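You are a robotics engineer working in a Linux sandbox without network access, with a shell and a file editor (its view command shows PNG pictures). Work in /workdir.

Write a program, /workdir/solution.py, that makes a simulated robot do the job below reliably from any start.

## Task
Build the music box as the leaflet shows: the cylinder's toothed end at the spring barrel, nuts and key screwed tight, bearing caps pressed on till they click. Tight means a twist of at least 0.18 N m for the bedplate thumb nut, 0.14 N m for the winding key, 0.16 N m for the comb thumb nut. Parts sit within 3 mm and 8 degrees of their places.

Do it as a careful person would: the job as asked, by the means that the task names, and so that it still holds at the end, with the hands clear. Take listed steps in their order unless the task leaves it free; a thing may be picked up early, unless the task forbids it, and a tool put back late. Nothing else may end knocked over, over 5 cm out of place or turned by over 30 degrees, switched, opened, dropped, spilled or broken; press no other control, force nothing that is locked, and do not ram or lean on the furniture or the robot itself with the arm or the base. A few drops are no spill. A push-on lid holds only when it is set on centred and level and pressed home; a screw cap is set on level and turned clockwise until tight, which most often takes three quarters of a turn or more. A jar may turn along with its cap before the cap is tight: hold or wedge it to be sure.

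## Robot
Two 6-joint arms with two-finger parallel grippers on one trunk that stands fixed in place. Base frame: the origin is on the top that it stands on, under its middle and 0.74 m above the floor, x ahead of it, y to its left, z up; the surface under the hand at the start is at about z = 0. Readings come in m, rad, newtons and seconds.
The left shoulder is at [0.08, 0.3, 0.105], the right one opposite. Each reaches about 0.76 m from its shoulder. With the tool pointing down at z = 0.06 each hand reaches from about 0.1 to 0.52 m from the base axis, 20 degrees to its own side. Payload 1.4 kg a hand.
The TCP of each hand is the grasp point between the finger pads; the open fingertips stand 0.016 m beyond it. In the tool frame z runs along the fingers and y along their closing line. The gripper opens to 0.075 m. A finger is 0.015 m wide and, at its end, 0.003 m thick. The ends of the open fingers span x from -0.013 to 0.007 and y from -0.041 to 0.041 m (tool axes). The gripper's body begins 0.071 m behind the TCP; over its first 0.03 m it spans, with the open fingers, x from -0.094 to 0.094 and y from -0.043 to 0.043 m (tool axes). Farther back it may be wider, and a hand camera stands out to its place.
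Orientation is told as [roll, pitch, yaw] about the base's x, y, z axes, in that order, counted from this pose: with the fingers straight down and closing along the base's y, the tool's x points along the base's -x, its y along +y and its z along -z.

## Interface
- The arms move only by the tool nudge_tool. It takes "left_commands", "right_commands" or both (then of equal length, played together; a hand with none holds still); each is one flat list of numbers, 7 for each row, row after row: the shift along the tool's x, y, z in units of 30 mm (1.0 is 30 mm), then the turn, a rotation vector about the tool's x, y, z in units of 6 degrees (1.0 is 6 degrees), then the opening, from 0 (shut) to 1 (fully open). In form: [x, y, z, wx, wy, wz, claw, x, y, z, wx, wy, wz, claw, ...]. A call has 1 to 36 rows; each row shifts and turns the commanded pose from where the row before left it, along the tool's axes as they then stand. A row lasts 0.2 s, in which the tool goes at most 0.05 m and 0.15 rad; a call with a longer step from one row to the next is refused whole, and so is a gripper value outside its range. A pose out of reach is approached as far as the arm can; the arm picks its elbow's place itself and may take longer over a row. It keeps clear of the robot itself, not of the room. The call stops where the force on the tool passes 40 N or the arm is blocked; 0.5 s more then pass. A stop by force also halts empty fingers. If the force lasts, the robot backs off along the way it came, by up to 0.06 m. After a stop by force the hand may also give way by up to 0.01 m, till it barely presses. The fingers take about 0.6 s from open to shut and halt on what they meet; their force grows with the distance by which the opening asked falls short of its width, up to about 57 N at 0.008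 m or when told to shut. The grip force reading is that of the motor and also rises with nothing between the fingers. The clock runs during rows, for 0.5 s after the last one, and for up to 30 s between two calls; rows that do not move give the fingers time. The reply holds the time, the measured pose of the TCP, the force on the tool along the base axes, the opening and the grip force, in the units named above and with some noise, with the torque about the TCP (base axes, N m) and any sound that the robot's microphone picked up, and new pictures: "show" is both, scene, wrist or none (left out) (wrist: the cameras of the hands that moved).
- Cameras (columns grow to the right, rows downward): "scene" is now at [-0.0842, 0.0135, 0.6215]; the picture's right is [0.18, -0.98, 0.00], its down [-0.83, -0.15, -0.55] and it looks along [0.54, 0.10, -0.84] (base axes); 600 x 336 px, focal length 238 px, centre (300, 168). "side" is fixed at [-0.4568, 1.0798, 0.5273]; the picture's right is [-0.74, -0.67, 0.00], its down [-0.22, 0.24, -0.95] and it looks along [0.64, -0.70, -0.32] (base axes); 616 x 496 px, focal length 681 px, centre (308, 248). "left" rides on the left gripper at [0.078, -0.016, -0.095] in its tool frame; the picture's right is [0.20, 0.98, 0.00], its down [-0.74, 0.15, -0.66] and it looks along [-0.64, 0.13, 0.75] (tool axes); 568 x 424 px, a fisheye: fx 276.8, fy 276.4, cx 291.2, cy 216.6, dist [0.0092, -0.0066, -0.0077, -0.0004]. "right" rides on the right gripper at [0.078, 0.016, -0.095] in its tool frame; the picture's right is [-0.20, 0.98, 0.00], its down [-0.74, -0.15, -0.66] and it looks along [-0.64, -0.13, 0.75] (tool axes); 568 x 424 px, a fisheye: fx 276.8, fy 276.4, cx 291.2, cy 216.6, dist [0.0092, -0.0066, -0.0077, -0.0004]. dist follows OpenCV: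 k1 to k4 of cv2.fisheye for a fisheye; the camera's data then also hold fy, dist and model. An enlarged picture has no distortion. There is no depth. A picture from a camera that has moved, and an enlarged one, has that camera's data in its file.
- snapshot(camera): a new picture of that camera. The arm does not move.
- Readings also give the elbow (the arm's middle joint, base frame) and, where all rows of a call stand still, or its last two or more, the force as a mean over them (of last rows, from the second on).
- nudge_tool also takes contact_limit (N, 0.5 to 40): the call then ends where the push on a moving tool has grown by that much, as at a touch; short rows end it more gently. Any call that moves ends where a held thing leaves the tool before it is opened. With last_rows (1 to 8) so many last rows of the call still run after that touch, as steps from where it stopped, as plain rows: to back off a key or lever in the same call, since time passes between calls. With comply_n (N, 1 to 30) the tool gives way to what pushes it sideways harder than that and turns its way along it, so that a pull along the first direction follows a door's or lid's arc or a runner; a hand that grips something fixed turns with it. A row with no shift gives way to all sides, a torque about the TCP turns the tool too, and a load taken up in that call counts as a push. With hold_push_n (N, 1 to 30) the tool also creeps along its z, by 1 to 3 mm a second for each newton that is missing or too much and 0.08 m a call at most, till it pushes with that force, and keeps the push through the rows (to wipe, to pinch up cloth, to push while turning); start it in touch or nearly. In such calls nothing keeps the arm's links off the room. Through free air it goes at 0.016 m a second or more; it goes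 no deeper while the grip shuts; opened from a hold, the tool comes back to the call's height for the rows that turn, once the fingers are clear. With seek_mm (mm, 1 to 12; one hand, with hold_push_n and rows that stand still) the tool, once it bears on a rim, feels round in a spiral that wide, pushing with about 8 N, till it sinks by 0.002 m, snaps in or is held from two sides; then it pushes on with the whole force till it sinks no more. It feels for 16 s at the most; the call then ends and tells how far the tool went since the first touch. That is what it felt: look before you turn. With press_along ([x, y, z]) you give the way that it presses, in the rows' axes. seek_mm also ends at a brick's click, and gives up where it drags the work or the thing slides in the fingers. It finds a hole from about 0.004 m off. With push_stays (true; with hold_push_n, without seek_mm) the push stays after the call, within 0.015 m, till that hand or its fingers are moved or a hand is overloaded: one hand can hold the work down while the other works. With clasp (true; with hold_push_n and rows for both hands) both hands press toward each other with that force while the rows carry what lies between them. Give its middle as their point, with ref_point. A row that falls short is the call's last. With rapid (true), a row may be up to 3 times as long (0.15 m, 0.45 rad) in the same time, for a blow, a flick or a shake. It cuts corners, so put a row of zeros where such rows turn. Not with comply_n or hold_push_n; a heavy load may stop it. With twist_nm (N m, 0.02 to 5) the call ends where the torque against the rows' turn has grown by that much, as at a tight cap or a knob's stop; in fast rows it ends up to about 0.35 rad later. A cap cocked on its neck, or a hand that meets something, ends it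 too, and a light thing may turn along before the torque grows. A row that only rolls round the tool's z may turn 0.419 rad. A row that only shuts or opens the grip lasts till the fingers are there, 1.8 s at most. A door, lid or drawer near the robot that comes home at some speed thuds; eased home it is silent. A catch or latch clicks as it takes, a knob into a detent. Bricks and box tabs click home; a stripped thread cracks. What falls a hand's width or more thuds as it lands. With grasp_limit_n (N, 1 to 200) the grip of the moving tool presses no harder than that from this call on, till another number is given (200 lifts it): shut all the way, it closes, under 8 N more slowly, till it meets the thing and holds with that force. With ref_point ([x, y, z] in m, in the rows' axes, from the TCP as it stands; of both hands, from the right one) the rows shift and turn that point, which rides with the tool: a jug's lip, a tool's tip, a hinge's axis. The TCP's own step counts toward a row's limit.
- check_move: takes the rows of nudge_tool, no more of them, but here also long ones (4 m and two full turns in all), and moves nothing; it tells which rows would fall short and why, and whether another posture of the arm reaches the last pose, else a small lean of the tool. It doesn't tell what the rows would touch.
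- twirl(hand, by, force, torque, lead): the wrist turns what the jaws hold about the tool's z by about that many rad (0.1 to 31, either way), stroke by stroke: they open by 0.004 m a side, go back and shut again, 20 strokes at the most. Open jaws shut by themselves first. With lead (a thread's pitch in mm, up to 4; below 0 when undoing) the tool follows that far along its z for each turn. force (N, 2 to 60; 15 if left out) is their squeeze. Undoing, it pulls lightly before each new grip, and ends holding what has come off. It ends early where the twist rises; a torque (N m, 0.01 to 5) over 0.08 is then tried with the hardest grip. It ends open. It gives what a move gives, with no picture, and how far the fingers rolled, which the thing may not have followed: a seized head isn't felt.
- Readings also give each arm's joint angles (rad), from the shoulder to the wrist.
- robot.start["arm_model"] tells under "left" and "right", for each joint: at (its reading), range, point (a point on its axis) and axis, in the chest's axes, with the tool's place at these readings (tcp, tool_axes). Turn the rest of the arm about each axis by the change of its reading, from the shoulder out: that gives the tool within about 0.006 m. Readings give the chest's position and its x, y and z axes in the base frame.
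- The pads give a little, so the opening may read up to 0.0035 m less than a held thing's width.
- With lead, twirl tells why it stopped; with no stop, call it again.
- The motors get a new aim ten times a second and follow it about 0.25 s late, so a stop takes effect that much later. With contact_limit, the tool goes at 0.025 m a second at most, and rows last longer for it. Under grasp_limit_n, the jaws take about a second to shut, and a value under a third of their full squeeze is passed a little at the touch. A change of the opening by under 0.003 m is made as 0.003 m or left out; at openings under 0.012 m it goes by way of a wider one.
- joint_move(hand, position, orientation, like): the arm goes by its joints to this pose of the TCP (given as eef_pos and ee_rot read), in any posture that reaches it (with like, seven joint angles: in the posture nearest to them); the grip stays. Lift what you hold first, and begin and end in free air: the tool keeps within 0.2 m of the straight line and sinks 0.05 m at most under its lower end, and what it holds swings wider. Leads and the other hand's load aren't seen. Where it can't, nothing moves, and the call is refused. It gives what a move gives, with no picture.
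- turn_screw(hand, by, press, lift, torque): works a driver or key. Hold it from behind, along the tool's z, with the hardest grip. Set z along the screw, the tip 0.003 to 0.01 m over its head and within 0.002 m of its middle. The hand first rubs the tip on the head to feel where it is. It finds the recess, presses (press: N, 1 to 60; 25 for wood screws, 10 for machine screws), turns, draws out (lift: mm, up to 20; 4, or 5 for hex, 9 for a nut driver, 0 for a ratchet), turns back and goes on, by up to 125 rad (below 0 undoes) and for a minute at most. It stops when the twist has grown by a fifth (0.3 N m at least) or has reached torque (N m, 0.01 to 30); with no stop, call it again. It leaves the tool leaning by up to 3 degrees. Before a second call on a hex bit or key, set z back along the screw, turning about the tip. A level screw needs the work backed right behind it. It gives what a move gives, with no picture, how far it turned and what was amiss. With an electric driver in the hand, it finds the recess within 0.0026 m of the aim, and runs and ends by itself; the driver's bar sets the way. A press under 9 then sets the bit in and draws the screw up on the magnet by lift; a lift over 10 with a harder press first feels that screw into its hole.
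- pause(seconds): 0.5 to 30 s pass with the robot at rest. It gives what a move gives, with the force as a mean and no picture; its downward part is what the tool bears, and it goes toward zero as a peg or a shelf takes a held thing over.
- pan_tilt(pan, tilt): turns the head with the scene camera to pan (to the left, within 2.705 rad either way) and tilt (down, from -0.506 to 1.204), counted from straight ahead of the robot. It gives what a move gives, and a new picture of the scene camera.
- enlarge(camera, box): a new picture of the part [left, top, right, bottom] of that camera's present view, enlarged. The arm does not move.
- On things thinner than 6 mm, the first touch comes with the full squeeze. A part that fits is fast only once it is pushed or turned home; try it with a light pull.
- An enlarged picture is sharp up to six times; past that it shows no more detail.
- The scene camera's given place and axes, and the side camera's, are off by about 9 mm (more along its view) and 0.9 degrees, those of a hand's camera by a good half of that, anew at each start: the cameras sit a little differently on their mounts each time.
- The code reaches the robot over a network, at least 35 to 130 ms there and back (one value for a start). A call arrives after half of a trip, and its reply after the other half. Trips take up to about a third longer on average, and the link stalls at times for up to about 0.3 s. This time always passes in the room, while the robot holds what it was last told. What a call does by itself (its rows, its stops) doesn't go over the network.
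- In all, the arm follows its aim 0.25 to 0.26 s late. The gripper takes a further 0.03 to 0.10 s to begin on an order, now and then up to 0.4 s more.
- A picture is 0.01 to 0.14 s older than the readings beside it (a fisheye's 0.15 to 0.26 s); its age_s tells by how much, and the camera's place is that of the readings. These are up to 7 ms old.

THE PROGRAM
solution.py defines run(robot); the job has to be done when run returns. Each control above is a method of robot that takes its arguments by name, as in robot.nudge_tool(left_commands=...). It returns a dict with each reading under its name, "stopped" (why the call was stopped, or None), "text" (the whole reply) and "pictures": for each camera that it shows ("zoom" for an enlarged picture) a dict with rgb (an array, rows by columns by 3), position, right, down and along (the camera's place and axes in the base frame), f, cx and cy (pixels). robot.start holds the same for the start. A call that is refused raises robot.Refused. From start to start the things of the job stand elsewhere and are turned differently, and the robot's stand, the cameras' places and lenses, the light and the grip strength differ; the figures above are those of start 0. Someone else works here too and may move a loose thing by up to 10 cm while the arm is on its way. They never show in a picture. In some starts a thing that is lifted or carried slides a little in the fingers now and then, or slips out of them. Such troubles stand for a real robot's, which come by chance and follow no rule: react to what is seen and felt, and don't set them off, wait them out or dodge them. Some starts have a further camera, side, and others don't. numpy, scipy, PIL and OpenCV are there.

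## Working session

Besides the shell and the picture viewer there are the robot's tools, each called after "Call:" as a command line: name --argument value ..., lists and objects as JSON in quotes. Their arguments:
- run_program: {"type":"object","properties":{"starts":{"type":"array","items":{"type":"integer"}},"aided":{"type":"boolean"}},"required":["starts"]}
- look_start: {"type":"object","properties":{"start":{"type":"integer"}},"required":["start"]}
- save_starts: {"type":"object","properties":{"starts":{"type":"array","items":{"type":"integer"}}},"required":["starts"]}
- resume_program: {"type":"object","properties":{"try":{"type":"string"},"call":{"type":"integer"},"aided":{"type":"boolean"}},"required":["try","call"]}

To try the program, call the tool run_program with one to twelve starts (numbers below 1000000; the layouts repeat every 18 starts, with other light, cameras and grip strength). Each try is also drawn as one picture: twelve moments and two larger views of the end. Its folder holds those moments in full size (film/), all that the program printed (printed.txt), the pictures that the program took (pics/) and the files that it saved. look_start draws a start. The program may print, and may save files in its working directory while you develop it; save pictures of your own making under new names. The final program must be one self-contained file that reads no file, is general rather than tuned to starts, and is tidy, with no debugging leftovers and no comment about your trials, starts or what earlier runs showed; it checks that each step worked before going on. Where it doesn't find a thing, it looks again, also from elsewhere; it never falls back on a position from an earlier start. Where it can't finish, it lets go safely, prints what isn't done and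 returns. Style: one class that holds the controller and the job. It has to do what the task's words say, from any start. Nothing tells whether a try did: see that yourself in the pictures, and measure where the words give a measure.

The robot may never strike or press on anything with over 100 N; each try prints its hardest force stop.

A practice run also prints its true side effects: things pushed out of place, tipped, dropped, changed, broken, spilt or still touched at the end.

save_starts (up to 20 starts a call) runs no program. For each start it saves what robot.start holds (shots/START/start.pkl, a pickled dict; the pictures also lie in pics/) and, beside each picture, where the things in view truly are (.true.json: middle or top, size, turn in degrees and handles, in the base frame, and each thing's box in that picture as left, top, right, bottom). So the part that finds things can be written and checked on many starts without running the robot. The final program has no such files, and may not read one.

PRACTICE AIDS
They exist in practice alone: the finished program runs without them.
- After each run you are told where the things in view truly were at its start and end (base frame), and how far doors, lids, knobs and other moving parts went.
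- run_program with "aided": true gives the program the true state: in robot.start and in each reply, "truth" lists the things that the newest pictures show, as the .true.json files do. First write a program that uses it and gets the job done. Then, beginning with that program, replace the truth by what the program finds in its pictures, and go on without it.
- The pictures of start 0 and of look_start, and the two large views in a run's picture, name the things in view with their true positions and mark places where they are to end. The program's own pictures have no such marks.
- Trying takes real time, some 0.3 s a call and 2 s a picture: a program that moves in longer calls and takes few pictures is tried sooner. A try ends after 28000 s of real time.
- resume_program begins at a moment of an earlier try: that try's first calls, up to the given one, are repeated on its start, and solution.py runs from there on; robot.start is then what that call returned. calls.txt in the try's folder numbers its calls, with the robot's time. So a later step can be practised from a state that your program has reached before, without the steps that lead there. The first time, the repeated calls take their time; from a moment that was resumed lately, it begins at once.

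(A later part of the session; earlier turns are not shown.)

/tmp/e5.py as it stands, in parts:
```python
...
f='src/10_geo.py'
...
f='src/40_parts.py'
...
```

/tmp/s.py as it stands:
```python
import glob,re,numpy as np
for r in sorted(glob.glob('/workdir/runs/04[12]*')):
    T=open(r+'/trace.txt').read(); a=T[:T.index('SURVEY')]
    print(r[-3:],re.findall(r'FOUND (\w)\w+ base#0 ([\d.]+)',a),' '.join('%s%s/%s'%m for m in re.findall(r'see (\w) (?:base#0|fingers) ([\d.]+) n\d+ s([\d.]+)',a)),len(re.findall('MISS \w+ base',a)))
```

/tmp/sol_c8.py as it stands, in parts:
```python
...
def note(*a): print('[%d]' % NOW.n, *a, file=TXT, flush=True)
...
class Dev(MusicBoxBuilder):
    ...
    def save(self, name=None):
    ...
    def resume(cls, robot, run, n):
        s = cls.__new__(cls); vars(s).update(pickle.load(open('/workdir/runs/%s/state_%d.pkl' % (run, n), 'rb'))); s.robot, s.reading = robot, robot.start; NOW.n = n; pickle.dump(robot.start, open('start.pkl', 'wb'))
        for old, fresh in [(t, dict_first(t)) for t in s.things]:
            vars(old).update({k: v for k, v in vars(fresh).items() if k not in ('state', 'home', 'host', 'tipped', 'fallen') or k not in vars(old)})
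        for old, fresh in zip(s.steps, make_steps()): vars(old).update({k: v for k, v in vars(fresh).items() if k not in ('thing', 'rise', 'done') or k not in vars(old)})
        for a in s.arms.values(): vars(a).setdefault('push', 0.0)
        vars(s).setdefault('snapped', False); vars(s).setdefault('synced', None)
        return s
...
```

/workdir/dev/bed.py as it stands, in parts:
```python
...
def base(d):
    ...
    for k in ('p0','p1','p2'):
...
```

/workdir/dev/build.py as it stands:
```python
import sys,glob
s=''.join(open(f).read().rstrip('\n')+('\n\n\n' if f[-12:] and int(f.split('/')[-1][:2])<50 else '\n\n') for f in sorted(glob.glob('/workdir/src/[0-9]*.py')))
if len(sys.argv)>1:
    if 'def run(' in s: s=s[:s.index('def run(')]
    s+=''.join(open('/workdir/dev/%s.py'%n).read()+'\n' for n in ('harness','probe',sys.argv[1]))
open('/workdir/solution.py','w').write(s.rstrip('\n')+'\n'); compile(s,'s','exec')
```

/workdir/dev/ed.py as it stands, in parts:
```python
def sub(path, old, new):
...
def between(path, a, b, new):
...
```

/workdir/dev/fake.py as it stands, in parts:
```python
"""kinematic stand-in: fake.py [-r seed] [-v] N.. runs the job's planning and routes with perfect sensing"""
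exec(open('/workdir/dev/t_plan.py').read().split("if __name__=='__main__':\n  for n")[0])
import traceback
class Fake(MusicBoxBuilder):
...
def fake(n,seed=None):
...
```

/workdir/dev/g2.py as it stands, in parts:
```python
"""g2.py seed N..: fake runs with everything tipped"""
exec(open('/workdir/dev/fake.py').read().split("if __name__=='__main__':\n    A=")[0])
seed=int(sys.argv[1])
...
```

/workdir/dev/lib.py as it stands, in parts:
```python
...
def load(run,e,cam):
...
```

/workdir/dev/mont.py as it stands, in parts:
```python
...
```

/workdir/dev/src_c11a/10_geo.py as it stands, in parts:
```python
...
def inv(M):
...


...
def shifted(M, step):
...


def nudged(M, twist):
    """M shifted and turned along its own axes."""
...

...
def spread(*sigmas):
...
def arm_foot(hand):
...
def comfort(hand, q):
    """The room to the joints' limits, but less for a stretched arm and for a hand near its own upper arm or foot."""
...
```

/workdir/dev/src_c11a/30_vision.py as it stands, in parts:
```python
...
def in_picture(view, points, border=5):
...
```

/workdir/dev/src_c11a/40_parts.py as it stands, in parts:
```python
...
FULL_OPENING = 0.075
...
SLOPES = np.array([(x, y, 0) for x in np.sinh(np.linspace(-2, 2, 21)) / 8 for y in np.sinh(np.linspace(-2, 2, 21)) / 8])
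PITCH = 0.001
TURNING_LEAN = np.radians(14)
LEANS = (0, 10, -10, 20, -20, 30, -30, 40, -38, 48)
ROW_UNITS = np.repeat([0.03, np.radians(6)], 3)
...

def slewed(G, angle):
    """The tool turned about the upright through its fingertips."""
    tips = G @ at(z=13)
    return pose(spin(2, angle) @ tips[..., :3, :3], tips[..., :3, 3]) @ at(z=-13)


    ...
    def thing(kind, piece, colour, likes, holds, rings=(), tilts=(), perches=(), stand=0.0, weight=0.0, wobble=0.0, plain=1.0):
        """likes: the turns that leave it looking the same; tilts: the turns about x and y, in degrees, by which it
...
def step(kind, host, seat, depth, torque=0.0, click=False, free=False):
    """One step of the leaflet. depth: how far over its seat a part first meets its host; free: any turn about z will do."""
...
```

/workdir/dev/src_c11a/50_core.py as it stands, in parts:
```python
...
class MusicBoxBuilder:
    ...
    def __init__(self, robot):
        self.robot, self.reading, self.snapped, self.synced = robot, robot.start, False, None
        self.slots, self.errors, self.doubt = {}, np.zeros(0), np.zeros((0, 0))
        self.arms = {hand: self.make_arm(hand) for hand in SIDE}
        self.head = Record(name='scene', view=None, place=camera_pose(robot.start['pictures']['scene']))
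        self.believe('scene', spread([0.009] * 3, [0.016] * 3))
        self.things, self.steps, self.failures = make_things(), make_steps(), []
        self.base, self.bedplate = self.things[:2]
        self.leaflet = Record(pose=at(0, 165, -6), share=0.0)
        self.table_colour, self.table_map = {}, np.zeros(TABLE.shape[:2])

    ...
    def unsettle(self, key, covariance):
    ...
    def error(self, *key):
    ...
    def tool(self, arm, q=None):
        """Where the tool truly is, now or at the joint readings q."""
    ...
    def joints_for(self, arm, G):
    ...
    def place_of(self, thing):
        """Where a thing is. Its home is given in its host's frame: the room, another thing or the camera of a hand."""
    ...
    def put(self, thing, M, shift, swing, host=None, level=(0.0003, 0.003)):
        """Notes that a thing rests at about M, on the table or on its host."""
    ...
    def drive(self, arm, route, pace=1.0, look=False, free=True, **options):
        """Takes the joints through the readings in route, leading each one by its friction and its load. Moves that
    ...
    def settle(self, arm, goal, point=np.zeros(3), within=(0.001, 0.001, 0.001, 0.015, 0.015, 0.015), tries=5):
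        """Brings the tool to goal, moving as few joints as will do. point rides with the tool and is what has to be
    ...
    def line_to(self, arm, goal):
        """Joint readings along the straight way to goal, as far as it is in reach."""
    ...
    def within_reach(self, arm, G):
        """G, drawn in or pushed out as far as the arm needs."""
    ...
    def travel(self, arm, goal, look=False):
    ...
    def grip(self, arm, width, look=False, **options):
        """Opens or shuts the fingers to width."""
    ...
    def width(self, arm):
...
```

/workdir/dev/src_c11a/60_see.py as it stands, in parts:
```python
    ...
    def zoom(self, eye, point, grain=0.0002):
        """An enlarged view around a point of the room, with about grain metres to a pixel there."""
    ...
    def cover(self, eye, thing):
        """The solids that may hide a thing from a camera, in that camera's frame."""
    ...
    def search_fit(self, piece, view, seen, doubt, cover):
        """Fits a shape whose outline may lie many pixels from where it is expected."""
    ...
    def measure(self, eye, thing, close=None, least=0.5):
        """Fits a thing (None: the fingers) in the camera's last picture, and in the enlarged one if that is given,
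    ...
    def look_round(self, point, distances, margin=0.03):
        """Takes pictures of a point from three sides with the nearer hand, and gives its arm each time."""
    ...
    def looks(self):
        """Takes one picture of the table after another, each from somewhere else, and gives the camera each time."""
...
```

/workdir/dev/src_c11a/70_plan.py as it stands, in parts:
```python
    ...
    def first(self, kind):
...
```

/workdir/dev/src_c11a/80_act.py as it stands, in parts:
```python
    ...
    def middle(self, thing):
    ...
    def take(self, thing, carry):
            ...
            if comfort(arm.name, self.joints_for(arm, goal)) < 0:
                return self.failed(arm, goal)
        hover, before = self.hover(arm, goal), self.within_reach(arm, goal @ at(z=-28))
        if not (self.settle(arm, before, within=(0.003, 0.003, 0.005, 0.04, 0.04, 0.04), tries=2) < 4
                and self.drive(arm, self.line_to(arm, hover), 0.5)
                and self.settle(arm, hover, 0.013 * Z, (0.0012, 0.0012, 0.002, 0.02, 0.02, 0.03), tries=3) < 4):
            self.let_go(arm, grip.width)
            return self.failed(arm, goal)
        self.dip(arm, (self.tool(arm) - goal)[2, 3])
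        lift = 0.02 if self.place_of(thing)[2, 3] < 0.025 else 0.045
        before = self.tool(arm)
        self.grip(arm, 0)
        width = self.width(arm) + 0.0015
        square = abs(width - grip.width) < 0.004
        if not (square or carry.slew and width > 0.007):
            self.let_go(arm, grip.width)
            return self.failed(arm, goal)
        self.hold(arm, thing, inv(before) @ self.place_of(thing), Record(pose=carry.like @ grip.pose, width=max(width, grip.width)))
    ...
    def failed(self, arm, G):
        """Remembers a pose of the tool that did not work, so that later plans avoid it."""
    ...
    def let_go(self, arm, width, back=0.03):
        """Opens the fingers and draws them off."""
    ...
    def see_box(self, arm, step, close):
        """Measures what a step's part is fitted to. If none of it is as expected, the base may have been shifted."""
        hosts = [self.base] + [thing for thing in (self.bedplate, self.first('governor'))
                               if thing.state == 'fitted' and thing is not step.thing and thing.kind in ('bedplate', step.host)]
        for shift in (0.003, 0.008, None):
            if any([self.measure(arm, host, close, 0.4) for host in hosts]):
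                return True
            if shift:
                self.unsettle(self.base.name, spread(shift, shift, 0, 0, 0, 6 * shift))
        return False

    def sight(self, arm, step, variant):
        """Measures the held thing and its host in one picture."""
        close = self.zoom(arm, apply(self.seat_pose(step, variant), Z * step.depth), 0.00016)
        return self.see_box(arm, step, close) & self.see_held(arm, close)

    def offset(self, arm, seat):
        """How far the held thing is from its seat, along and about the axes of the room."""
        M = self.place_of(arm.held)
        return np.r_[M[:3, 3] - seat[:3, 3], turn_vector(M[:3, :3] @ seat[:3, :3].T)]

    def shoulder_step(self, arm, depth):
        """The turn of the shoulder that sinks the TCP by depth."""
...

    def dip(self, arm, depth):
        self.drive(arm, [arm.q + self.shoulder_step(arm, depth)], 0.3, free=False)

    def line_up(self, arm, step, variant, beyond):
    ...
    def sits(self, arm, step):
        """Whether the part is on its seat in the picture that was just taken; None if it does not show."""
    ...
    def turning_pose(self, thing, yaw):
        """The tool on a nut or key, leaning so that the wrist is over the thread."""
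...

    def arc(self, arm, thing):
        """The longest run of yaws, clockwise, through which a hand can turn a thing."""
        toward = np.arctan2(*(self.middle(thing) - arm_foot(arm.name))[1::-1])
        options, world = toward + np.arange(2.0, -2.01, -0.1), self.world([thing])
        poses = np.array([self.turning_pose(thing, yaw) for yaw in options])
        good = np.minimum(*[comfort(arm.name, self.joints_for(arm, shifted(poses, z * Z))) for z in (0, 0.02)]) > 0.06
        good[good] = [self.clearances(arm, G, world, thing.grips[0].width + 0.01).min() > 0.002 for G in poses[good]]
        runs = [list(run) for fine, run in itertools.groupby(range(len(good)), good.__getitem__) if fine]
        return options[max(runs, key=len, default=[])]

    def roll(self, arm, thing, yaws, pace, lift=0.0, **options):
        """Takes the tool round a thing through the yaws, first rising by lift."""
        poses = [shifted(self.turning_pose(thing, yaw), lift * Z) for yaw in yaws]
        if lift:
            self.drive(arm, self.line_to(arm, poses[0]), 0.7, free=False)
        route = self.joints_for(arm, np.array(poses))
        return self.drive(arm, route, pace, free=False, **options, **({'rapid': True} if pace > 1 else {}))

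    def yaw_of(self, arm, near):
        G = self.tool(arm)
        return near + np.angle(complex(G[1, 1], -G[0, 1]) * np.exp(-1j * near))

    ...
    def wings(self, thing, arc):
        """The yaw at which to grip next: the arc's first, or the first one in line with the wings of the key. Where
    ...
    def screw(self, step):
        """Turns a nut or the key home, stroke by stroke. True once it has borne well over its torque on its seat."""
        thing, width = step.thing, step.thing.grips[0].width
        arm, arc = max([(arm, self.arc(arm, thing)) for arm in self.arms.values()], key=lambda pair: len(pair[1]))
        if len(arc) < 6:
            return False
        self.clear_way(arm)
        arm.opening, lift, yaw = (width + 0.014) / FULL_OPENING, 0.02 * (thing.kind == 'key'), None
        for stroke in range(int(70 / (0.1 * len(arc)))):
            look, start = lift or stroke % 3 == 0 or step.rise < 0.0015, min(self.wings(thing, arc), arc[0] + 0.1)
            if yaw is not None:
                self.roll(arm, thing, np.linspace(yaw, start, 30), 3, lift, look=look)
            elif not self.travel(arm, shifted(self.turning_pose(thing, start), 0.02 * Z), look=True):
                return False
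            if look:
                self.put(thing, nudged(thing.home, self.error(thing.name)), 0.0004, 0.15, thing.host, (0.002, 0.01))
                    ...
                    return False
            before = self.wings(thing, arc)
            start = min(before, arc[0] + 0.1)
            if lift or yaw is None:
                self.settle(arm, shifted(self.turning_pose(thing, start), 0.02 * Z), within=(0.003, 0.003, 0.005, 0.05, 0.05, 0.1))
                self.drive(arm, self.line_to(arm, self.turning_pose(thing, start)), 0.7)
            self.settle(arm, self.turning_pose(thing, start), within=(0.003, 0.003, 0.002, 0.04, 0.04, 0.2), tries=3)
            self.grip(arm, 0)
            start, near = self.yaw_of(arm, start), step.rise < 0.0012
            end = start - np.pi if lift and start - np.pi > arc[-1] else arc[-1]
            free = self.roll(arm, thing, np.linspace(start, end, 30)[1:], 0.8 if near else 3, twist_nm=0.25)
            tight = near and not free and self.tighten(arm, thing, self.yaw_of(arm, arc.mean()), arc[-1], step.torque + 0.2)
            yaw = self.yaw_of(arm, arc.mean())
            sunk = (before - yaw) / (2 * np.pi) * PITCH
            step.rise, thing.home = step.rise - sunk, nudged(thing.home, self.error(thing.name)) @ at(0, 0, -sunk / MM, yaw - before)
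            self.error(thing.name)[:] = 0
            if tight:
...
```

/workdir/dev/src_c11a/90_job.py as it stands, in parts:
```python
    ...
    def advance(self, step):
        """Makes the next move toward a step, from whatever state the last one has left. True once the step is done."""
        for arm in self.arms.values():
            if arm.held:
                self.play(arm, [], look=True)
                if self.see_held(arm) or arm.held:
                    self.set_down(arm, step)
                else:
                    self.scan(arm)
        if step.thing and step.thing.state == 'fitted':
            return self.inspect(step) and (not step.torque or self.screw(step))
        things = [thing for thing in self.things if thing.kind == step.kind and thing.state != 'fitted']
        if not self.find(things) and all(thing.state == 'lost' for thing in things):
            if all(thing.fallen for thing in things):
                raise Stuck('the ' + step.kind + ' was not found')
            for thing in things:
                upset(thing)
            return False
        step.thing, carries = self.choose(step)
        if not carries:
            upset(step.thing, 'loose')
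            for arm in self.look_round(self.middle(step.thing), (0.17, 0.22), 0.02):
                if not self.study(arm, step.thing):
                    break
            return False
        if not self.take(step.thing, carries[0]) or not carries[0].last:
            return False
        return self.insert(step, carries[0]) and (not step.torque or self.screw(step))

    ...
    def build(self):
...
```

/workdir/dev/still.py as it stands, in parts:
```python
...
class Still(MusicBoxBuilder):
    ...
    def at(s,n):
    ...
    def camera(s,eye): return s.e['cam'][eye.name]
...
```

```bash
cd /workdir/dev && python3 - <<'E'
from ed import *
sub('80_act.py', """        self.dip(arm, (self.tool(arm) - goal)[2, 3])
        lift =""", """        for attempt in range(3):
            over = (self.tool(arm) - goal)[2, 3]
            if attempt and -0.002 < over < 0.004:
                break
            self.dip(arm, over, attempt > 0)
        lift =""")
sub('80_act.py', """    def dip(self, arm, depth):
        self.drive(arm, [arm.q + self.shoulder_step(arm, depth)], 0.3, free=False)
""", """    def dip(self, arm, depth, free=False):
        self.drive(arm, [arm.q + self.shoulder_step(arm, depth)], 0.3, free=free)
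""")
sub('80_act.py', """        good = np.minimum(*[comfort(arm.name, self.joints_for(arm, shifted(poses, z * Z))) for z in (0, 0.02)]) > 0.06
""", """        good = np.minimum(*[comfort(arm.name, self.joints_for(arm, shifted(poses, z * Z))) for z in (0, headroom(thing))]) > 0.06
""")
between('80_act.py', """        arm.opening, lift, yaw = (width""", """            start, near = self.yaw_of(arm, start)""", """        arm.opening, yaw, above = (width + 0.014) / FULL_OPENING, None, headroom(thing) * Z
        lift = headroom(thing) * (thing.kind == 'key')
        for stroke in range(int(70 / (0.1 * len(arc)))):
            look, start = lift or stroke % 3 == 0 or step.rise < 0.0015, min(self.wings(thing, arc), arc[0] + 0.1)
            if stroke:
                self.roll(arm, thing, np.linspace(yaw, start, 30), 3, lift, look=look)
            elif not self.travel(arm, shifted(self.turning_pose(thing, start), above), look=True):
                return False
            if look:
                self.put(thing, nudged(thing.home, self.error(thing.name)), 0.0004, 0.15, thing.host, (0.002, 0.01))
                if not self.sits(arm, step):
                    return False
            yaw, before = start, self.wings(thing, arc)
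            start = min(before, arc[0] + 0.1)
            if abs(start - yaw) > 0.25:
                continue
            if lift or not stroke:
                self.settle(arm, shifted(self.turning_pose(thing, start), above), within=(0.003, 0.003, 0.005, 0.05, 0.05, 0.1))
                self.drive(arm, self.line_to(arm, self.turning_pose(thing, start)), 0.7)
            there = self.settle(arm, self.turning_pose(thing, start), within=(0.003, 0.003, 0.002, 0.04, 0.04, 0.2), tries=3) < 3.5
            if there:
                self.grip(arm, 0)
            if not (there and self.width(arm) > width - 0.005):
                self.let_go(arm, width - 0.002)
                return self.failed(arm, self.turning_pose(thing, start))
""")
sub('40_parts.py', """def slewed(G, angle):""", """def headroom(thing):
    \"\"\"How far the hand rises from a nut or the key to be clear of it.\"\"\"
    return 0.027 if thing.kind == 'key' else 0.02


def slewed(G, angle):""")
E
cd /workdir; sed -n '/def screw/,/def tighten/p' src/80_act.py; python3 - <<'E'
import glob,re,numpy as np
v=[]
for r in sorted(glob.glob('/workdir/runs/04[246]*')):
    L=open(r+'/trace.txt').read().split('\n')
    for a,b in zip(L,L[1:]):
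        if ' roll ' in b and 'settle' in a: v.append((float(a.split()[4]),r[-3:],a))
print(len(v),np.percentile([x[0] for x in v],[50,90,99])); [print(x) for x in sorted(v)[-8:]]
E
```

```text
    def screw(self, step):
        """Turns a nut or the key home, stroke by stroke. True once it has borne well over its torque on its seat."""
        thing, width = step.thing, step.thing.grips[0].width
        arm, arc = max([(arm, self.arc(arm, thing)) for arm in self.arms.values()], key=lambda pair: len(pair[1]))
        if len(arc) < 6:
            return False
        self.clear_way(arm)
        arm.opening, yaw, above = (width + 0.014) / FULL_OPENING, None, headroom(thing) * Z
        lift = headroom(thing) * (thing.kind == 'key')
        for stroke in range(int(70 / (0.1 * len(arc)))):
            look, start = lift or stroke % 3 == 0 or step.rise < 0.0015, min(self.wings(thing, arc), arc[0] + 0.1)
            if stroke:
                self.roll(arm, thing, np.linspace(yaw, start, 30), 3, lift, look=look)
            elif not self.travel(arm, shifted(self.turning_pose(thing, start), above), look=True):
                return False
            if look:
                self.put(thing, nudged(thing.home, self.error(thing.name)), 0.0004, 0.15, thing.host, (0.002, 0.01))
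                if not self.sits(arm, step):
                    return False
            yaw, before = start, self.wings(thing, arc)
            start = min(before, arc[0] + 0.1)
            if abs(start - yaw) > 0.25:
                continue
            if lift or not stroke:
                self.settle(arm, shifted(self.turning_pose(thing, start), above), within=(0.003, 0.003, 0.005, 0.05, 0.05, 0.1))
                self.drive(arm, self.line_to(arm, self.turning_pose(thing, start)), 0.7)
            there = self.settle(arm, self.turning_pose(thing, start), within=(0.003, 0.003, 0.002, 0.04, 0.04, 0.2), tries=3) < 3.5
            if there:
                self.grip(arm, 0)
            if not (there and self.width(arm) > width - 0.005):
                self.let_go(arm, width - 0.002)
                return self.failed(arm, self.turning_pose(thing, start))
            start, near = self.yaw_of(arm, start), step.rise < 0.0012
            end = start - np.pi if lift and start - np.pi > arc[-1] else arc[-1]
            free = self.roll(arm, thing, np.linspace(start, end, 30)[1:], 0.8 if near else 3, twist_nm=0.25)
            tight = near and not free and self.tighten(arm, thing, self.yaw_of(arm, arc.mean()), arc[-1], step.torque + 0.2)
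            yaw = self.yaw_of(arm, arc.mean())
            sunk = (before - yaw) / (2 * np.pi) * PITCH
            step.rise, thing.home = step.rise - sunk, nudged(thing.home, self.error(thing.name)) @ at(0, 0, -sunk / MM, yaw - before)
            self.error(thing.name)[:] = 0
            if tight:
                self.let_go(arm, width - 0.002)
                return True
            self.grip(arm, width + 0.014)
        return False

    def tighten(self, arm, thing, start, end, torque):
929 [0.6 0.9 1. ]
(1.0, '557', '[274]   settle 0 calls 1.0 [-1.   2.9 -0.5]')
(1.0, '557', '[278]   settle 0 calls 1.0 [-2.9  0.7 -2. ]')
(1.0, '557', '[548]   settle 0 calls 1.0 [-0.6 -3.   1.5]')
(1.2, '549', '[467]   settle 3 calls 1.2 [ 3.2 -2.5  2.3]')
(1.3, '541', '[786]   settle 3 calls 1.3 [-1.7 -1.3 -2.6]')
(1.3, '549', '[147]   settle 3 calls 1.3 [-0.3  0.  -2.6]')
(6.6, '541', '[796]   settle 3 calls 6.6 [ 1.3 -0.9 13.1]')
(7.6, '541', '[809]   settle 3 calls 7.6 [ 4.4  0.2 15.1]')
```

```bash
cd /workdir/dev && python3 - <<'E'
from ed import *
sub('80_act.py', "tries=3) < 3.5\n", "tries=3) < 3\n")
sub('80_act.py', """                self.unsettle(self.base.name, spread(shift, shift, 0, 0, 0, 6 * shift))
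        return False
""", """                self.unsettle(self.base.name, spread(shift, shift, 0, 0, 0, 6 * shift))
        self.box_astray = True
        return False

    def find_box(self):
        \"\"\"Looks for the box from farther off, after it was not seen in its place. The leaflet stays where it stood.\"\"\"
        leaflet = self.place_of(self.base) @ self.leaflet.pose
        self.unsettle(self.base.name, spread(0.025, 0.025, 0, 0, 0, 0.2))
        views = self.look_round(self.middle(self.base), (0.28, 0.34), 0.06)
        self.box_astray = not any(self.measure(arm, self.base, None, 0.65) for arm in views)
        self.leaflet.pose = inv(self.place_of(self.base)) @ leaflet
""")
sub('80_act.py', """        self.see_box(arm, step, close)
        if not self.measure(arm, thing, close, 0.4):
""", """        if not (self.see_box(arm, step, close) and self.measure(arm, thing, close, 0.4)):
""")
sub('50_core.py', "self.robot, self.reading, self.snapped, self.synced = robot, robot.start, False, None\n",
 "self.robot, self.reading, self.synced = robot, robot.start, None\n        self.snapped = self.box_astray = False\n")
sub('90_job.py', """        if step.thing and step.thing.state == 'fitted':
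""", """        if self.box_astray:
            self.find_box()
            return False
        if step.thing and step.thing.state == 'fitted':
""")
E
cd /workdir; grep -n "sits None\|sits False" runs/04[246]*/trace.txt | grep -v 541 | cut -c1-100; grep -c "MISS .* base#0" runs/04[246]*/trace.txt | grep -v ":0"; ls runs/046_start541/state_*; cat dev/x_resume.py 2>/dev/null; ls dev/x_*
```

```text
runs/046_start545/trace.txt:625:[703] sits None [-0. -0. -0.] [ 0. -0.]
runs/042_start216/trace.txt:1
runs/042_start221/trace.txt:2
runs/046_start541/trace.txt:46
runs/046_start541/state_1105.pkl
runs/046_start541/state_178.pkl
runs/046_start541/state_262.pkl
runs/046_start541/state_289.pkl
runs/046_start541/state_325.pkl
runs/046_start541/state_381.pkl
runs/046_start541/state_409.pkl
runs/046_start541/state_48.pkl
runs/046_start541/state_504.pkl
runs/046_start541/state_584.pkl
runs/046_start541/state_607.pkl
runs/046_start541/state_645.pkl
runs/046_start541/state_678.pkl
runs/046_start541/state_87.pkl
dev/x_a.py
dev/x_b.py
dev/x_c.py
dev/x_d.py
dev/x_drop.py
dev/x_e.py
dev/x_f.py
dev/x_full.py
dev/x_g.py
dev/x_parts.py
dev/x_reach.py
dev/x_reach2.py
dev/x_survey.py
```

```bash
cd /workdir; tail -3 runs/046_start541/calls.txt | cut -c1-150; cat > dev/x_res.py <<'E'
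def run(robot):
    s = Dev.resume(robot, '046_start541', 1105); s.box_astray = False; s.synced = None; s.failures = []
    try: s.build()
    except Exception:
        import traceback; note('CRASH', traceback.format_exc()); raise
    finally: s.save('end')
E
python3 dev/build.py x_res; python3 - <<'E'
import sys; sys.argv=['x']
exec(open('/workdir/dev/replay.py').read())
d=pickle.load(open('/workdir/runs/046_start541/state_1105.pkl','rb'))
print([(s.kind,s.done,s.thing and s.thing.state) for s in d['steps']])
E
```

```text
1103 1718.5 s nudge_tool
1104 1718.7 s enlarge
1105 1724.4 s nudge_tool
[('bedplate', True, 'fitted'), ('bedplate nut', True, 'fitted'), ('bedplate nut', True, 'fitted'), ('cylinder', True, 'fitted'), ('cap', False, 'loose'), ('cap', True, 'fitted'), ('comb', True, 'fitted'), ('comb nut', True, 'fitted'), ('comb nut', True, 'fitted'), ('governor', True, 'fitted'), ('barrel', True, 'fitted'), ('fan', True, 'fitted'), ('key', False, 'loose'), ('large bell', False, None), ('middle bell', False, None), ('small bell', False, None)]
```

Call:
resume_program --try "046_start541" --call 1105

```text
start 541: the program ran to its end; ended at 2996 s after 1979 calls; force stops 1, the hardest at 40 N; side effects: none; picture: runs/047_start541/film.png
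truly, at the start (base frame, m): bedplate middle [0.47, 0.185, 0.026], turned -90.0 degrees; spring barrel middle [0.357, 0.214, 0.012], turned -37.0 degrees; pinned cylinder middle [0.602, -0.415, 0.018], turned 150.0 degrees; steel comb middle [0.379, -0.365, 0.006], turned -16.0 degrees; governor middle [0.4, -0.509, 0.024], turned 58.0 degrees; governor fan middle [0.399, -0.435, 0.007], turned -154.0 degrees; large bell middle [0.237, 0.03, 0.013], turned -16.0 degrees; middle bell middle [0.244, -0.421, 0.013], turned 1.0 degrees; small bell middle [0.255, -0.164, 0.013], turned -24.0 degrees; bedplate thumb nut middle [0.306, 0.08, 0.009], turned 108.0 degrees; bedplate thumb nut middle [0.269, 0.126, 0.009], turned 83.0 degrees; winding key middle [0.078, -0.01, 0.007], turned 98.0 degrees; bearing cap middle [0.2, 0.145, 0.008], turned 24.0 degrees; bearing cap middle [0.372, 0.316, 0.008], turned 85.0 degrees; comb thumb nut middle [0.455, -0.431, 0.009], turned 52.0 degrees; comb thumb nut middle [0.536, -0.512, 0.009], turned 25.0 degrees
truly, at the end (base frame, m): bedplate middle [0.361, -0.102, 0.055], turned -48.0 degrees; spring barrel middle [0.314, -0.009, 0.046], turned -174.0 degrees; pinned cylinder middle [0.372, -0.094, 0.058], turned -48.0 degrees; steel comb middle [0.342, -0.121, 0.063], turned -48.0 degrees; governor middle [0.448, -0.159, 0.058], turned 132.0 degrees; governor fan middle [0.448, -0.159, 0.071], turned 132.0 degrees; large bell middle [0.237, 0.03, 0.013], turned -16.0 degrees; middle bell middle [0.244, -0.421, 0.013], turned 1.0 degrees; small bell middle [0.255, -0.164, 0.013], turned -24.0 degrees; bedplate thumb nut middle [0.267, -0.051, 0.043], turned 124.0 degrees; bedplate thumb nut middle [0.401, -0.2, 0.043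], turned -98.0 degrees; winding key middle [0.314, -0.009, 0.074], turned 93.0 degrees; bearing cap middle [0.327, -0.044, 0.077], turned 131.0 degrees; bearing cap middle [0.415, -0.143, 0.076], turned -48.0 degrees; comb thumb nut middle [0.309, -0.099, 0.078], turned 118.0 degrees; comb thumb nut middle [0.358, -0.154, 0.078], turned 176.0 degrees
Stopped: the cap would not go home
Not done: cap, key, large bell, middle bell, small bell
```

```bash
cd /workdir; grep -v "   try\|stops so far" runs/047_start541/trace.txt | cut -c1-170 | head -90
```

```text
[1105] SURVEY lost [] base [ 471.15 -147.16    5.92]
[1105] errors [ -4.  13.  -6.  69.   6. -11.] [ 19.   0.  -5.   6. -12.  -2.] [-3. -4. -1. -8. -5. -7.]
[1105] errors [ -5.  15.   3.   1.  23. -33.] [  7.  -2.   1.   1. -17.  -1.] [-0. -9.  2.  2. -1.  1.]
[1105] CHECKPOINT before 4 cap clock 1724.4 real 1851
[1105] ADVANCE cap clock 1724
[1105] plan cap#10 [39. -5.  8.] 0.0s right lean 20 -> [ 0.46 -0.08  0.07];
[1108]   MISS right cap#10 share 0.29 n 75
[1129] FAILED [('take', 2233), ('take', 1710)]
[1129] took False 0.0512 [-2.1 -2.  -1.4]
[1129] ADVANCE cap clock 1731
[1132]   MISS scene base#0 share 0.41 n 105
[1147]   MISS scene base#0 share 0.26 n 201
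[1217]   MISS scene base#0 share 0.64 n 31
[1229]   MISS scene base#0 share 0.32 n 184
[1247]   MISS scene base#0 share 0.30 n 172
[1320]   MISS scene base#0 share 0.28 n 180
[1428]   see l cap#10 0.90 n20 s0.9 [ 0.7 -1.4 -0.6 -1.8  1.9 -0. ]
[1428] FOUND left cap#10 0.56 [ 55.75 -33.18   0.72] up [-0.  0.  1.]
[1428] plan cap#10 [ 56. -33.   1.] 0.0s right lean 20 -> [ 0.46 -0.08  0.07];
[1432]   MISS right cap#10 share 0.00 n 79
[1436] FAILED [('take', 2233), ('take', 1710)]
[1436] took False 0.051 [-9.7  2.3 -2.1]
[1436] ADVANCE cap clock 1921
[1439]   MISS scene base#0 share 0.41 n 106
[1455]   MISS scene base#0 share 0.26 n 201
[1529]   MISS scene base#0 share 0.55 n 31
[1541]   MISS scene base#0 share 0.35 n 200
[1561]   MISS scene base#0 share 0.32 n 172
[1622]   see r cap#10 0.77 n23 s0.2 [-0.1 -0.1  0.1 -4.2  0.2  0. ]
[1622] FOUND right cap#10 0.52 [60.78 -7.88  0.72] up [-0. -0.  1.]
[1622] plan cap#10 [61. -8.  1.] 1.3s left lean 48 -> [ 0.24 -0.1   0.  ]; right lean 10 -> [ 0.46 -0.08  0.07];
[1625] TEXT stopped in row 24 (left hand): the force on the tool passed its limit at 40 N (the readings are from after the stop); the commanded pose is now the measured o
[1627] TRAVEL FAILED left [57.24 -1.25  6.89]
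[1627] FAILED [('take', 2233), ('take', 1710)]
[1627] took False 0.0328 [-0.5 -0.3  0.3]
[1627] ADVANCE cap clock 2035
[1627] plan cap#10 [61. -8.  1.] 1.6s left lean 48 -> [ 0.24 -0.1   0.  ]; right lean 10 -> [ 0.46 -0.08  0.07];
[1629]   MISS left cap#10 share 0.43 n 21
[1630]   MISS left base#0 share 0.32 n 162
[1635] FAILED [('take', 2233), ('take', 1710)]
[1635] took False 0.033 [-5.7  9.2  6.5]
[1637]   see l fingers 0.92 n241 s0.2 [ 0.1 -0.1 -0.1  1.2  1.3  0.1]
[1638]   see l large bell#14 0.90 n177 s0.3 [-0.7  0.2  1.5 -2.2  1.1  1.4]
[1656]   see l fingers 0.98 n126 s0.4 [ 0.   0.1  0.   1.5 -0.7 -0. ]
[1657]   MISS left large bell#14 share 0.79 n 81
[1658]   see l fingers 0.97 n126 s0.3 [ 0.  -0.1  0.1 -0.6  0.  -0.3]
[1659]   MISS left large bell#14 share 0.80 n 83
[1661]   see l fingers 0.94 n241 s0.2 [ 0.  -0.  -0.   0.7  1.3  0.4]
[1662]   see l large bell#14 0.86 n172 s0.6 [ 1.   0.1 -1.   0.1 -1.2 -0.2]
[1671]   see l fingers 0.95 n126 s0.2 [ 0.  -0.  -0.  -0.4 -0.2 -0.8]
[1672]   see l large bell#14 0.86 n176 s0.4 [-0.3 -0.4  0.4 -0.5 -1.7 -1.2]
[1682]   see l fingers 0.91 n126 s0.3 [-0.   0.   0.   0.4  0.9 -1. ]
[1683]   see l large bell#14 0.84 n176 s0.4 [-0.6 -0.3  0.1 -0.9  1.7 -1.6]
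[1696] ADVANCE cap clock 2077
[1699]   MISS scene base#0 share 0.30 n 124
[1714]   MISS scene base#0 share 0.31 n 198
[1781]   MISS scene base#0 share 0.37 n 45
[1792]   MISS scene base#0 share 0.31 n 191
[1810]   MISS scene base#0 share 0.29 n 159
[1838]   see l small bell#16 0.72 n188 s0.6 [ -3.5   1.1  -1.6   2.2  -2.4 -13.1]
[1883]   see r cap#10 0.74 n43 s0.3 [ 0.   0.  -0.  -0.3 -0.2  0. ]
[1883] FOUND right cap#10 0.46 [41.62  1.    0.72] up [ 0. -0.  1.]
[1883] plan cap#10 [42.  1.  1.] 1.5s right lean 0 -> [ 0.3  -0.07  0.  ]; right lean 10 -> [ 0.46 -0.08  0.07];
[1885]   MISS right cap#10 share 0.20 n 48
[1899] FAILED [('take', 2233), ('take', 1710)]
[1899] took False 0.0329 [-7.1 -7.8 -2.2]
[1899] ADVANCE cap clock 2192
[1902]   MISS scene base#0 share 0.32 n 125
[1917]   MISS scene base#0 share 0.31 n 198
[1987]   MISS scene base#0 share 0.36 n 43
[1998]   MISS scene base#0 share 0.32 n 192
[2017]   MISS scene base#0 share 0.27 n 159
[2092]   see r cap#10 0.70 n38 s0.4 [-0.4 -0.3  0.4 -5.6 -4.8  0. ]
[2092] FOUND right cap#10 0.43 [41.79  0.99  0.72] up [-0. -0.  1.]
[2092] plan cap#10 [42.  1.  1.] 1.6s left lean 30 -> [ 0.3  -0.04  0.  ]; right lean 10 -> [ 0.46 -0.08  0.07];
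[2096]   MISS left cap#10 share 0.40 n 86
[2104] FAILED [('take', 2233), ('take', 1710)]
[2104] took False 0.0328 [-1.   0.9  2.5]
[2104] ADVANCE cap clock 2316
[2107]   MISS scene base#0 share 0.32 n 121
[2122]   MISS scene base#0 share 0.30 n 198
[2191]   MISS scene base#0 share 0.36 n 45
[2202]   MISS scene base#0 share 0.32 n 191
[2221]   MISS scene base#0 share 0.28 n 159
[2296]   see r cap#10 0.86 n37 s0.3 [ 0.1  0.1 -0.1  1.9  1.8  0. ]
[2296] FOUND right cap#10 0.51 [41.48  0.78  0.72] up [-0.  0.  1.]
[2296] plan cap#10 [41.  1.  1.] 1.7s right lean 20 -> [ 0.27 -0.1   0.  ]; right lean 10 -> [ 0.46 -0.08  0.07];
[2298]   MISS right cap#10 share 0.37 n 63
[2311] FAILED [('take', 2233), ('take', 1710)]
[2311] took False 0.0314 [-11.2 -18.9   4.5]
```

```bash
cd /workdir
cat > dev/g8.py <<'E'
exec(open('/workdir/dev/still.py').read())
s=Still('047_start541'); ims=[]
P=[n for n,e in s.log.items() if n<1625 and e['pics'] and e['name']!='enlarge']
for n in P:
    eye,v=s.at(n); b=s.base; seen=inv(s.camera(eye))@b.M
    d=np.linalg.norm(seen[:3,3])
    if not in_picture(v,seen[None,:3,3],60)[0] or (eye is not s.head and d>0.42): continue
    t=time.time(); f=s.search_fit(b.model,v,seen,spread(0.025,0.025,0.003,0.01,0.01,0.2),s.cover(eye,b)); M=s.camera(eye)@f.pose
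    print(n,eye.name,'d %.2f share %.2f n %d u %.1f'%(d,f.share,f.count,f.surprise),M[:3,3].round(3),'%.0f'%np.degrees(np.arctan2(M[1,0],M[0,0])),'from %.0f'%np.degrees(np.arctan2(b.M[1,0],b.M[0,0])),'%.1fs'%(time.time()-t))
E
python3 -W ignore dev/g8.py
```

```text
Traceback (most recent call last):
  File "/workdir/dev/g8.py", line 2, in <module>
    s=Still('047_start541'); ims=[]
  File "<string>", line 8, in __init__
  File "solution.py", line 869, in __init__
  File "solution.py", line 880, in make_arm
KeyError: 'left'
```

```bash
cd /workdir; cp runs/046_start541/start.pkl runs/047_start541/start.pkl; python3 -W ignore dev/g8.py
```

```text
1131 scene d 0.85 share 0.68 n 249 u 2.5 [ 0.45 -0.09  0.01] -71 from -84 0.6s
1146 scene d 0.84 share 0.66 n 250 u 2.5 [ 0.45 -0.1   0.01] -71 from -84 0.6s
1196 right d 0.33 share 0.59 n 179 u 2.5 [ 0.45 -0.1   0.01] -71 from -84 0.6s
1228 scene d 0.84 share 0.64 n 252 u 2.5 [ 0.45 -0.09  0.01] -71 from -84 0.6s
1246 scene d 0.85 share 0.73 n 251 u 2.5 [ 0.45 -0.1   0.01] -71 from -84 0.6s
1306 right d 0.36 share 0.55 n 166 u 2.6 [ 0.44 -0.1   0.01] -71 from -84 0.6s
1319 scene d 0.84 share 0.68 n 253 u 2.5 [ 0.45 -0.09  0.01] -71 from -84 0.6s
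1438 scene d 0.85 share 0.70 n 249 u 2.5 [ 0.45 -0.09  0.01] -71 from -84 0.6s
1454 scene d 0.84 share 0.68 n 250 u 2.5 [ 0.45 -0.1   0.01] -71 from -84 0.6s
1507 right d 0.34 share 0.46 n 195 u 2.6 [ 0.46 -0.1   0.01] -68 from -84 0.6s
1540 scene d 0.84 share 0.64 n 250 u 2.5 [ 0.45 -0.09  0.01] -71 from -84 0.6s
1560 scene d 0.85 share 0.74 n 251 u 2.5 [ 0.45 -0.1   0.01] -71 from -84 0.6s
```

```bash
cd /workdir/dev && python3 - <<'E'
from ed import *
between('80_act.py', "    def find_box(self):", "    def sight(self", '''    def find_box(self):
        """Looks for the box with the head, after it was not seen in its place. The leaflet stays where it stood."""
        leaflet = self.place_of(self.base) @ self.leaflet.pose
        self.unsettle(self.base.name, spread(0.025, 0.025, 0, 0, 0, 0.2))
        self.box_astray = not any(self.measure(eye, self.base, eye.view, 0.55)
                                  and self.measure(eye, self.base, self.zoom(eye, self.middle(self.base), 0.0005), 0.55)
                                  for eye in itertools.islice(self.looks(), 5))
        self.leaflet.pose = inv(self.place_of(self.base)) @ leaflet

''')
E
cd /workdir; sed -n '/def find_box/,/def offset/p' src/80_act.py; cat dev/ed.py; python3 dev/build.py x_full; cat > /tmp/arcs.py <<'E'
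exec(open('/workdir/dev/fake.py').read().split("if __name__=='__main__':\n    A=")[0])
for n in range(18):
    s=fake(n)
    for st in s.steps[:13]:
        th=next(t for t in s.things if t.kind==st.kind and t.state!='fitted'); st.thing=th; s.put(th,shifted(st.seat,Z*0.004*(st.kind=='key')),0.001,0.01,s.first(st.host))
    o=[]
    for h in (0.02,0.027):
        globals()['headroom']=lambda t:h
        o.append([len(s.arc(a,th)) for a in s.arms.values()])
    print(n,o,end='; ')
E
python3 -W ignore /tmp/arcs.py
```

```text
    def find_box(self):
        """Looks for the box with the head, after it was not seen in its place. The leaflet stays where it stood."""
        leaflet = self.place_of(self.base) @ self.leaflet.pose
        self.unsettle(self.base.name, spread(0.025, 0.025, 0, 0, 0, 0.2))
        self.box_astray = not any(self.measure(eye, self.base, eye.view, 0.55)
                                  and self.measure(eye, self.base, self.zoom(eye, self.middle(self.base), 0.0005), 0.55)
                                  for eye in itertools.islice(self.looks(), 5))
        self.leaflet.pose = inv(self.place_of(self.base)) @ leaflet

    def sight(self, arm, step, variant):
        """Measures the held thing and its host in one picture."""
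        close = self.zoom(arm, apply(self.seat_pose(step, variant), Z * step.depth), 0.00016)
        return self.see_box(arm, step, close) & self.see_held(arm, close)

    def offset(self, arm, seat):
def sub(path, old, new):
    path='/workdir/src/'+path if not path.startswith(('src','dev','/')) else path
    s=open(path).read(); assert s.count(old)==1,(path,old,s.count(old)); open(path,'w').write(s.replace(old,new))
def between(path, a, b, new):
    path='/workdir/src/'+path if not path.startswith(('src','dev','/')) else path
    s=open(path).read(); i=s.index(a); j=s.index(b,i) if b else len(s); open(path,'w').write(s[:i]+new+s[j:])
0 [[39, 0], [39, 0]]; 1 [[13, 27], [1, 25]]; 2 [[39, 0], [39, 0]]; 3 [[39, 0], [39, 0]]; 4 [[39, 0], [39, 0]]; 5 [[39, 0], [37, 0]]; 6 [[39, 0], [39, 0]]; 7 [[33, 0], [31, 0]]; 8 [[39, 0], [39, 0]]; 9 [[35, 0], [33, 0]]; 10 [[37, 25], [35, 23]]; 11 [[39, 0], [39, 0]]; 12 [[39, 0], [39, 0]]; 13 [[39, 0], [37, 0]]; 14 [[39, 0], [39, 0]]; 15 [[39, 0], [37, 0]]; 16 [[39, 0], [39, 0]]; 17 [[39, 0], [39, 0]]; 
```

```bash
cd /workdir; sed -n '/^def comfort/,/^def [a-z_]*(/p;/^def joint_room/,/^$/p;/^def tool_pose/,/^$/p' src/10_geo.py; cat > /tmp/arcs.py <<'E'
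exec(open('/workdir/dev/fake.py').read().split("if __name__=='__main__':\n    A=")[0])
for n in (1,7):
    s=fake(n)
    for st in s.steps[:13]:
        th=next(t for t in s.things if t.kind==st.kind and t.state!='fitted'); st.thing=th; s.put(th,shifted(st.seat,Z*0.004*(st.kind=='key')),0.001,0.01,s.first(st.host))
    for arm in s.arms.values():
        toward = np.arctan2(*(s.middle(th) - arm_foot(arm.name))[1::-1]); print(n,arm.name,np.linalg.norm((s.middle(th) - arm_foot(arm.name))[:2]))
        poses=np.array([s.turning_pose(th,y) for y in toward+np.arange(2.0,-2.01,-0.2)])
        for z in (0,0.02,0.027): print(z,(100*comfort(arm.name,s.joints_for(arm,shifted(poses,z*Z)))).round().astype(int))
        print(s.joints_for(arm,shifted(poses[2:5],0.027*Z)))
E
python3 -W ignore /tmp/arcs.py
```

```text
def joint_room(q):
    """How far the joints are from their limits; below zero where they are past them."""
    return np.nan_to_num(np.minimum(q - JOINT_LOW, JOINT_HIGH - q), nan=-1.0).min(-1)

def comfort(hand, q):
    """The room to the joints' limits, but less for a stretched arm and for a hand near its own upper arm or foot."""
    G, points, _ = forward(hand, np.nan_to_num(q))
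    balls = HAND_BALLS[:, :3] * [1, SIDE[hand], 1] @ np.swapaxes(G[..., :3, :3], -1, -2) + G[..., None, :3, 3]
    room = np.fmin(joint_room(q), 0.3 * (q[..., 2] - JOINT_LOW[2]))
    foot, shoulder, elbow = (points[..., k, None, :] for k in range(3))
    for start, end, radius in ((shoulder, elbow, 0.041), (foot + 0.063 * Z, foot + 0.104 * Z, 0.048),
                               (foot + [0, -0.07, 0.041], foot + [0, 0.07, 0.041], 0.038)):
        along = np.clip(((balls - start) * (end - start)).sum(-1) / np.square(end - start).sum(-1), 0, 1)
        apart = np.linalg.norm(balls - start - (end - start) * along[..., None], axis=-1) - HAND_BALLS[:, 3] - radius
        room = np.minimum(room, 6 * apart.min(-1))
    return room


def tool_pose(place, yaw, lean=0.0):
def tool_pose(place, yaw, lean=0.0):
    """Fingers down with the camera behind them as seen along yaw; lean tips them toward yaw."""
    return pose(turn(Z * yaw) @ turn(-Y * lean) @ DOWN, place)

1 left 0.4733702528782547
0 [-100  -22  -13   -4    4    9   10   11   12   12   12   12   12   11   10    9    4   -4  -13  -22 -100]
0.02 [-100 -100 -100 -100  -11   -2    4    6    7    8    8    8    7    6    4   -2  -11 -100 -100 -100 -100]
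0.027 [-100 -100 -100 -100 -100   -9   -1    4    5    6    6    6    5    4   -1   -9 -100 -100 -100 -100 -100]
[[-0.76   nan   nan   nan  0.24  1.6 ]
 [-0.76   nan   nan   nan  0.24  1.4 ]
 [-0.76   nan   nan   nan  0.23  1.19]]
1 right 0.44080536056430386
0 [-6  0  7 13 18 19 20 20 21 21 21 21 21 20 20 19 18 13  7  0 -6]
0.02 [-16  -9  -3   4  10  16  17  17  18  18  18  18  18  17  17  16  10   4  -3  -9 -16]
0.027 [-20 -13  -6   0   7  13  15  16  17  17  17  17  17  16  15  13   7   0  -6 -13 -20]
[[0.67 0.74 0.82 1.59 0.24 1.6 ]
 [0.67 0.71 0.86 1.53 0.24 1.4 ]
 [0.67 0.69 0.9  1.46 0.23 1.19]]
7 left 0.4103394769439096
0 [ 4 10 16 22 25 26 26 27 27 27 27 27 27 27 26 26 25 22 16 10  4]
0.02 [-4  2  8 14 19 23 24 24 25 25 25 25 25 24 24 23 19 14  8  2 -4]
0.027 [-7 -1  5 11 16 22 23 23 24 24 24 24 24 23 23 22 16 11  5 -1 -7]
[[-0.59  0.57  1.1   1.48  0.24  1.6 ]
 [-0.59  0.55  1.13  1.42  0.24  1.4 ]
 [-0.59  0.53  1.16  1.37  0.23  1.19]]
7 right 0.5032939271843928
0 [-100 -100 -100 -100 -100 -100 -100 -100 -100 -100 -100 -100 -100 -100 -100 -100 -100 -100 -100 -100 -100]
0.02 [-100 -100 -100 -100 -100 -100 -100 -100 -100 -100 -100 -100 -100 -100 -100 -100 -100 -100 -100 -100 -100]
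0.027 [-100 -100 -100 -100 -100 -100 -100 -100 -100 -100 -100 -100 -100 -100 -100 -100 -100 -100 -100 -100 -100]
[[0.83  nan  nan  nan 0.24 1.6 ]
 [0.83  nan  nan  nan 0.24 1.4 ]
 [0.83  nan  nan  nan 0.23 1.19]]
```

```bash
cd /workdir/dev && python3 - <<'E'
from ed import *
sub('40_parts.py', """def headroom(thing):
    \"\"\"How far the hand rises from a nut or the key to be clear of it.\"\"\"
    return 0.027 if thing.kind == 'key' else 0.02


""", "")
sub('40_parts.py', "PITCH = 0.001\n", "PITCH = 0.001\nHEADROOM = 0.027\n")
sub('80_act.py', """    def arc(self, arm, thing):
""", """    def clear_pose(self, arm, thing, yaw):
        \"\"\"The tool raised from there, so that it can turn over the wings of the key.\"\"\"
        return self.within_reach(arm, shifted(self.turning_pose(thing, yaw), HEADROOM * Z))

    def arc(self, arm, thing):
""")
sub('80_act.py', """        good = np.minimum(*[comfort(arm.name, self.joints_for(arm, shifted(poses, z * Z))) for z in (0, headroom(thing))]) > 0.06
""", """        low, high = (comfort(arm.name, self.joints_for(arm, shifted(poses, z * Z))) for z in (0, HEADROOM))
        good = (low > 0.08) & (high > 0)
""")
between('80_act.py', "    def roll(self", "    def yaw_of", '''    def roll(self, arm, thing, yaws, pace, lift=False, **options):
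        """Takes the tool round a thing through the yaws; with lift, it first rises clear of it."""
        poses = [self.clear_pose(arm, thing, yaw) if lift else self.turning_pose(thing, yaw) for yaw in yaws]
        if lift:
            self.drive(arm, self.line_to(arm, poses[0]), 0.7, free=False)
        route = self.joints_for(arm, np.array(poses))
        return self.drive(arm, route, pace, free=False, **options, **({'rapid': True} if pace > 1 else {}))

''')
sub('80_act.py', """        arm.opening, yaw, above = (width + 0.014) / FULL_OPENING, None, headroom(thing) * Z
        lift = headroom(thing) * (thing.kind == 'key')
""", """        arm.opening, lift, yaw = (width + 0.014) / FULL_OPENING, thing.kind == 'key', None
""")
sub('80_act.py', "self.travel(arm, shifted(self.turning_pose(thing, start), above), look=True)", "self.travel(arm, self.clear_pose(arm, thing, start), look=True)")
sub('80_act.py', "self.settle(arm, shifted(self.turning_pose(thing, start), above), within", "self.settle(arm, self.clear_pose(arm, thing, start), within")
E
cd /workdir; python3 dev/build.py x_full; cat > /tmp/arcs.py <<'E'
exec(open('/workdir/dev/fake.py').read().split("if __name__=='__main__':\n    A=")[0])
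for n in range(18):
    s=fake(n); o=[]
    for st in s.steps[:13]:
        th=next(t for t in s.things if t.kind==st.kind and t.state!='fitted'); st.thing=th; s.put(th,shifted(st.seat,Z*0.004*(st.torque>0)),0.001,0.01,s.first(st.host))
        if st.torque:
            a,arc=max([(a,s.arc(a,th)) for a in s.arms.values()],key=lambda p:len(p[1]))
            o.append('%d/%.0f'%(len(arc),1e3*np.linalg.norm((s.clear_pose(a,th,arc[0]+0.1)-s.turning_pose(th,arc[0]+0.1))[:2,3])))
    print(n,*o,end='; ')
E
python3 -W ignore /tmp/arcs.py
```

```text
0 39/0 39/0 39/0 39/15 39/0; 1 39/9 39/0 39/0 39/0 29/15; 2 39/0 39/0 39/0 39/0 39/0; 3 39/0 39/0 39/0 39/0 39/0; 4 39/0 39/0 39/0 39/0 39/0; 5 39/0 39/0 39/0 39/0 39/3; 6 39/0 39/0 39/0 39/0 39/0; 7 39/0 39/0 35/15 39/0 35/15; 8 39/0 20/0 39/0 39/0 39/0; 9 39/0 39/0 37/21 39/6 37/18; 10 39/0 39/0 39/0 39/0 39/21; 11 39/0 39/0 39/0 39/0 39/0; 12 39/0 39/0 39/0 39/0 39/0; 13 39/0 39/0 39/0 39/18 39/0; 14 39/0 39/0 39/0 39/15 39/0; 15 39/0 39/0 39/0 39/0 39/0; 16 18/0 39/0 21/0 39/0 39/0; 17 39/0 39/0 39/0 39/0 39/0; 
```

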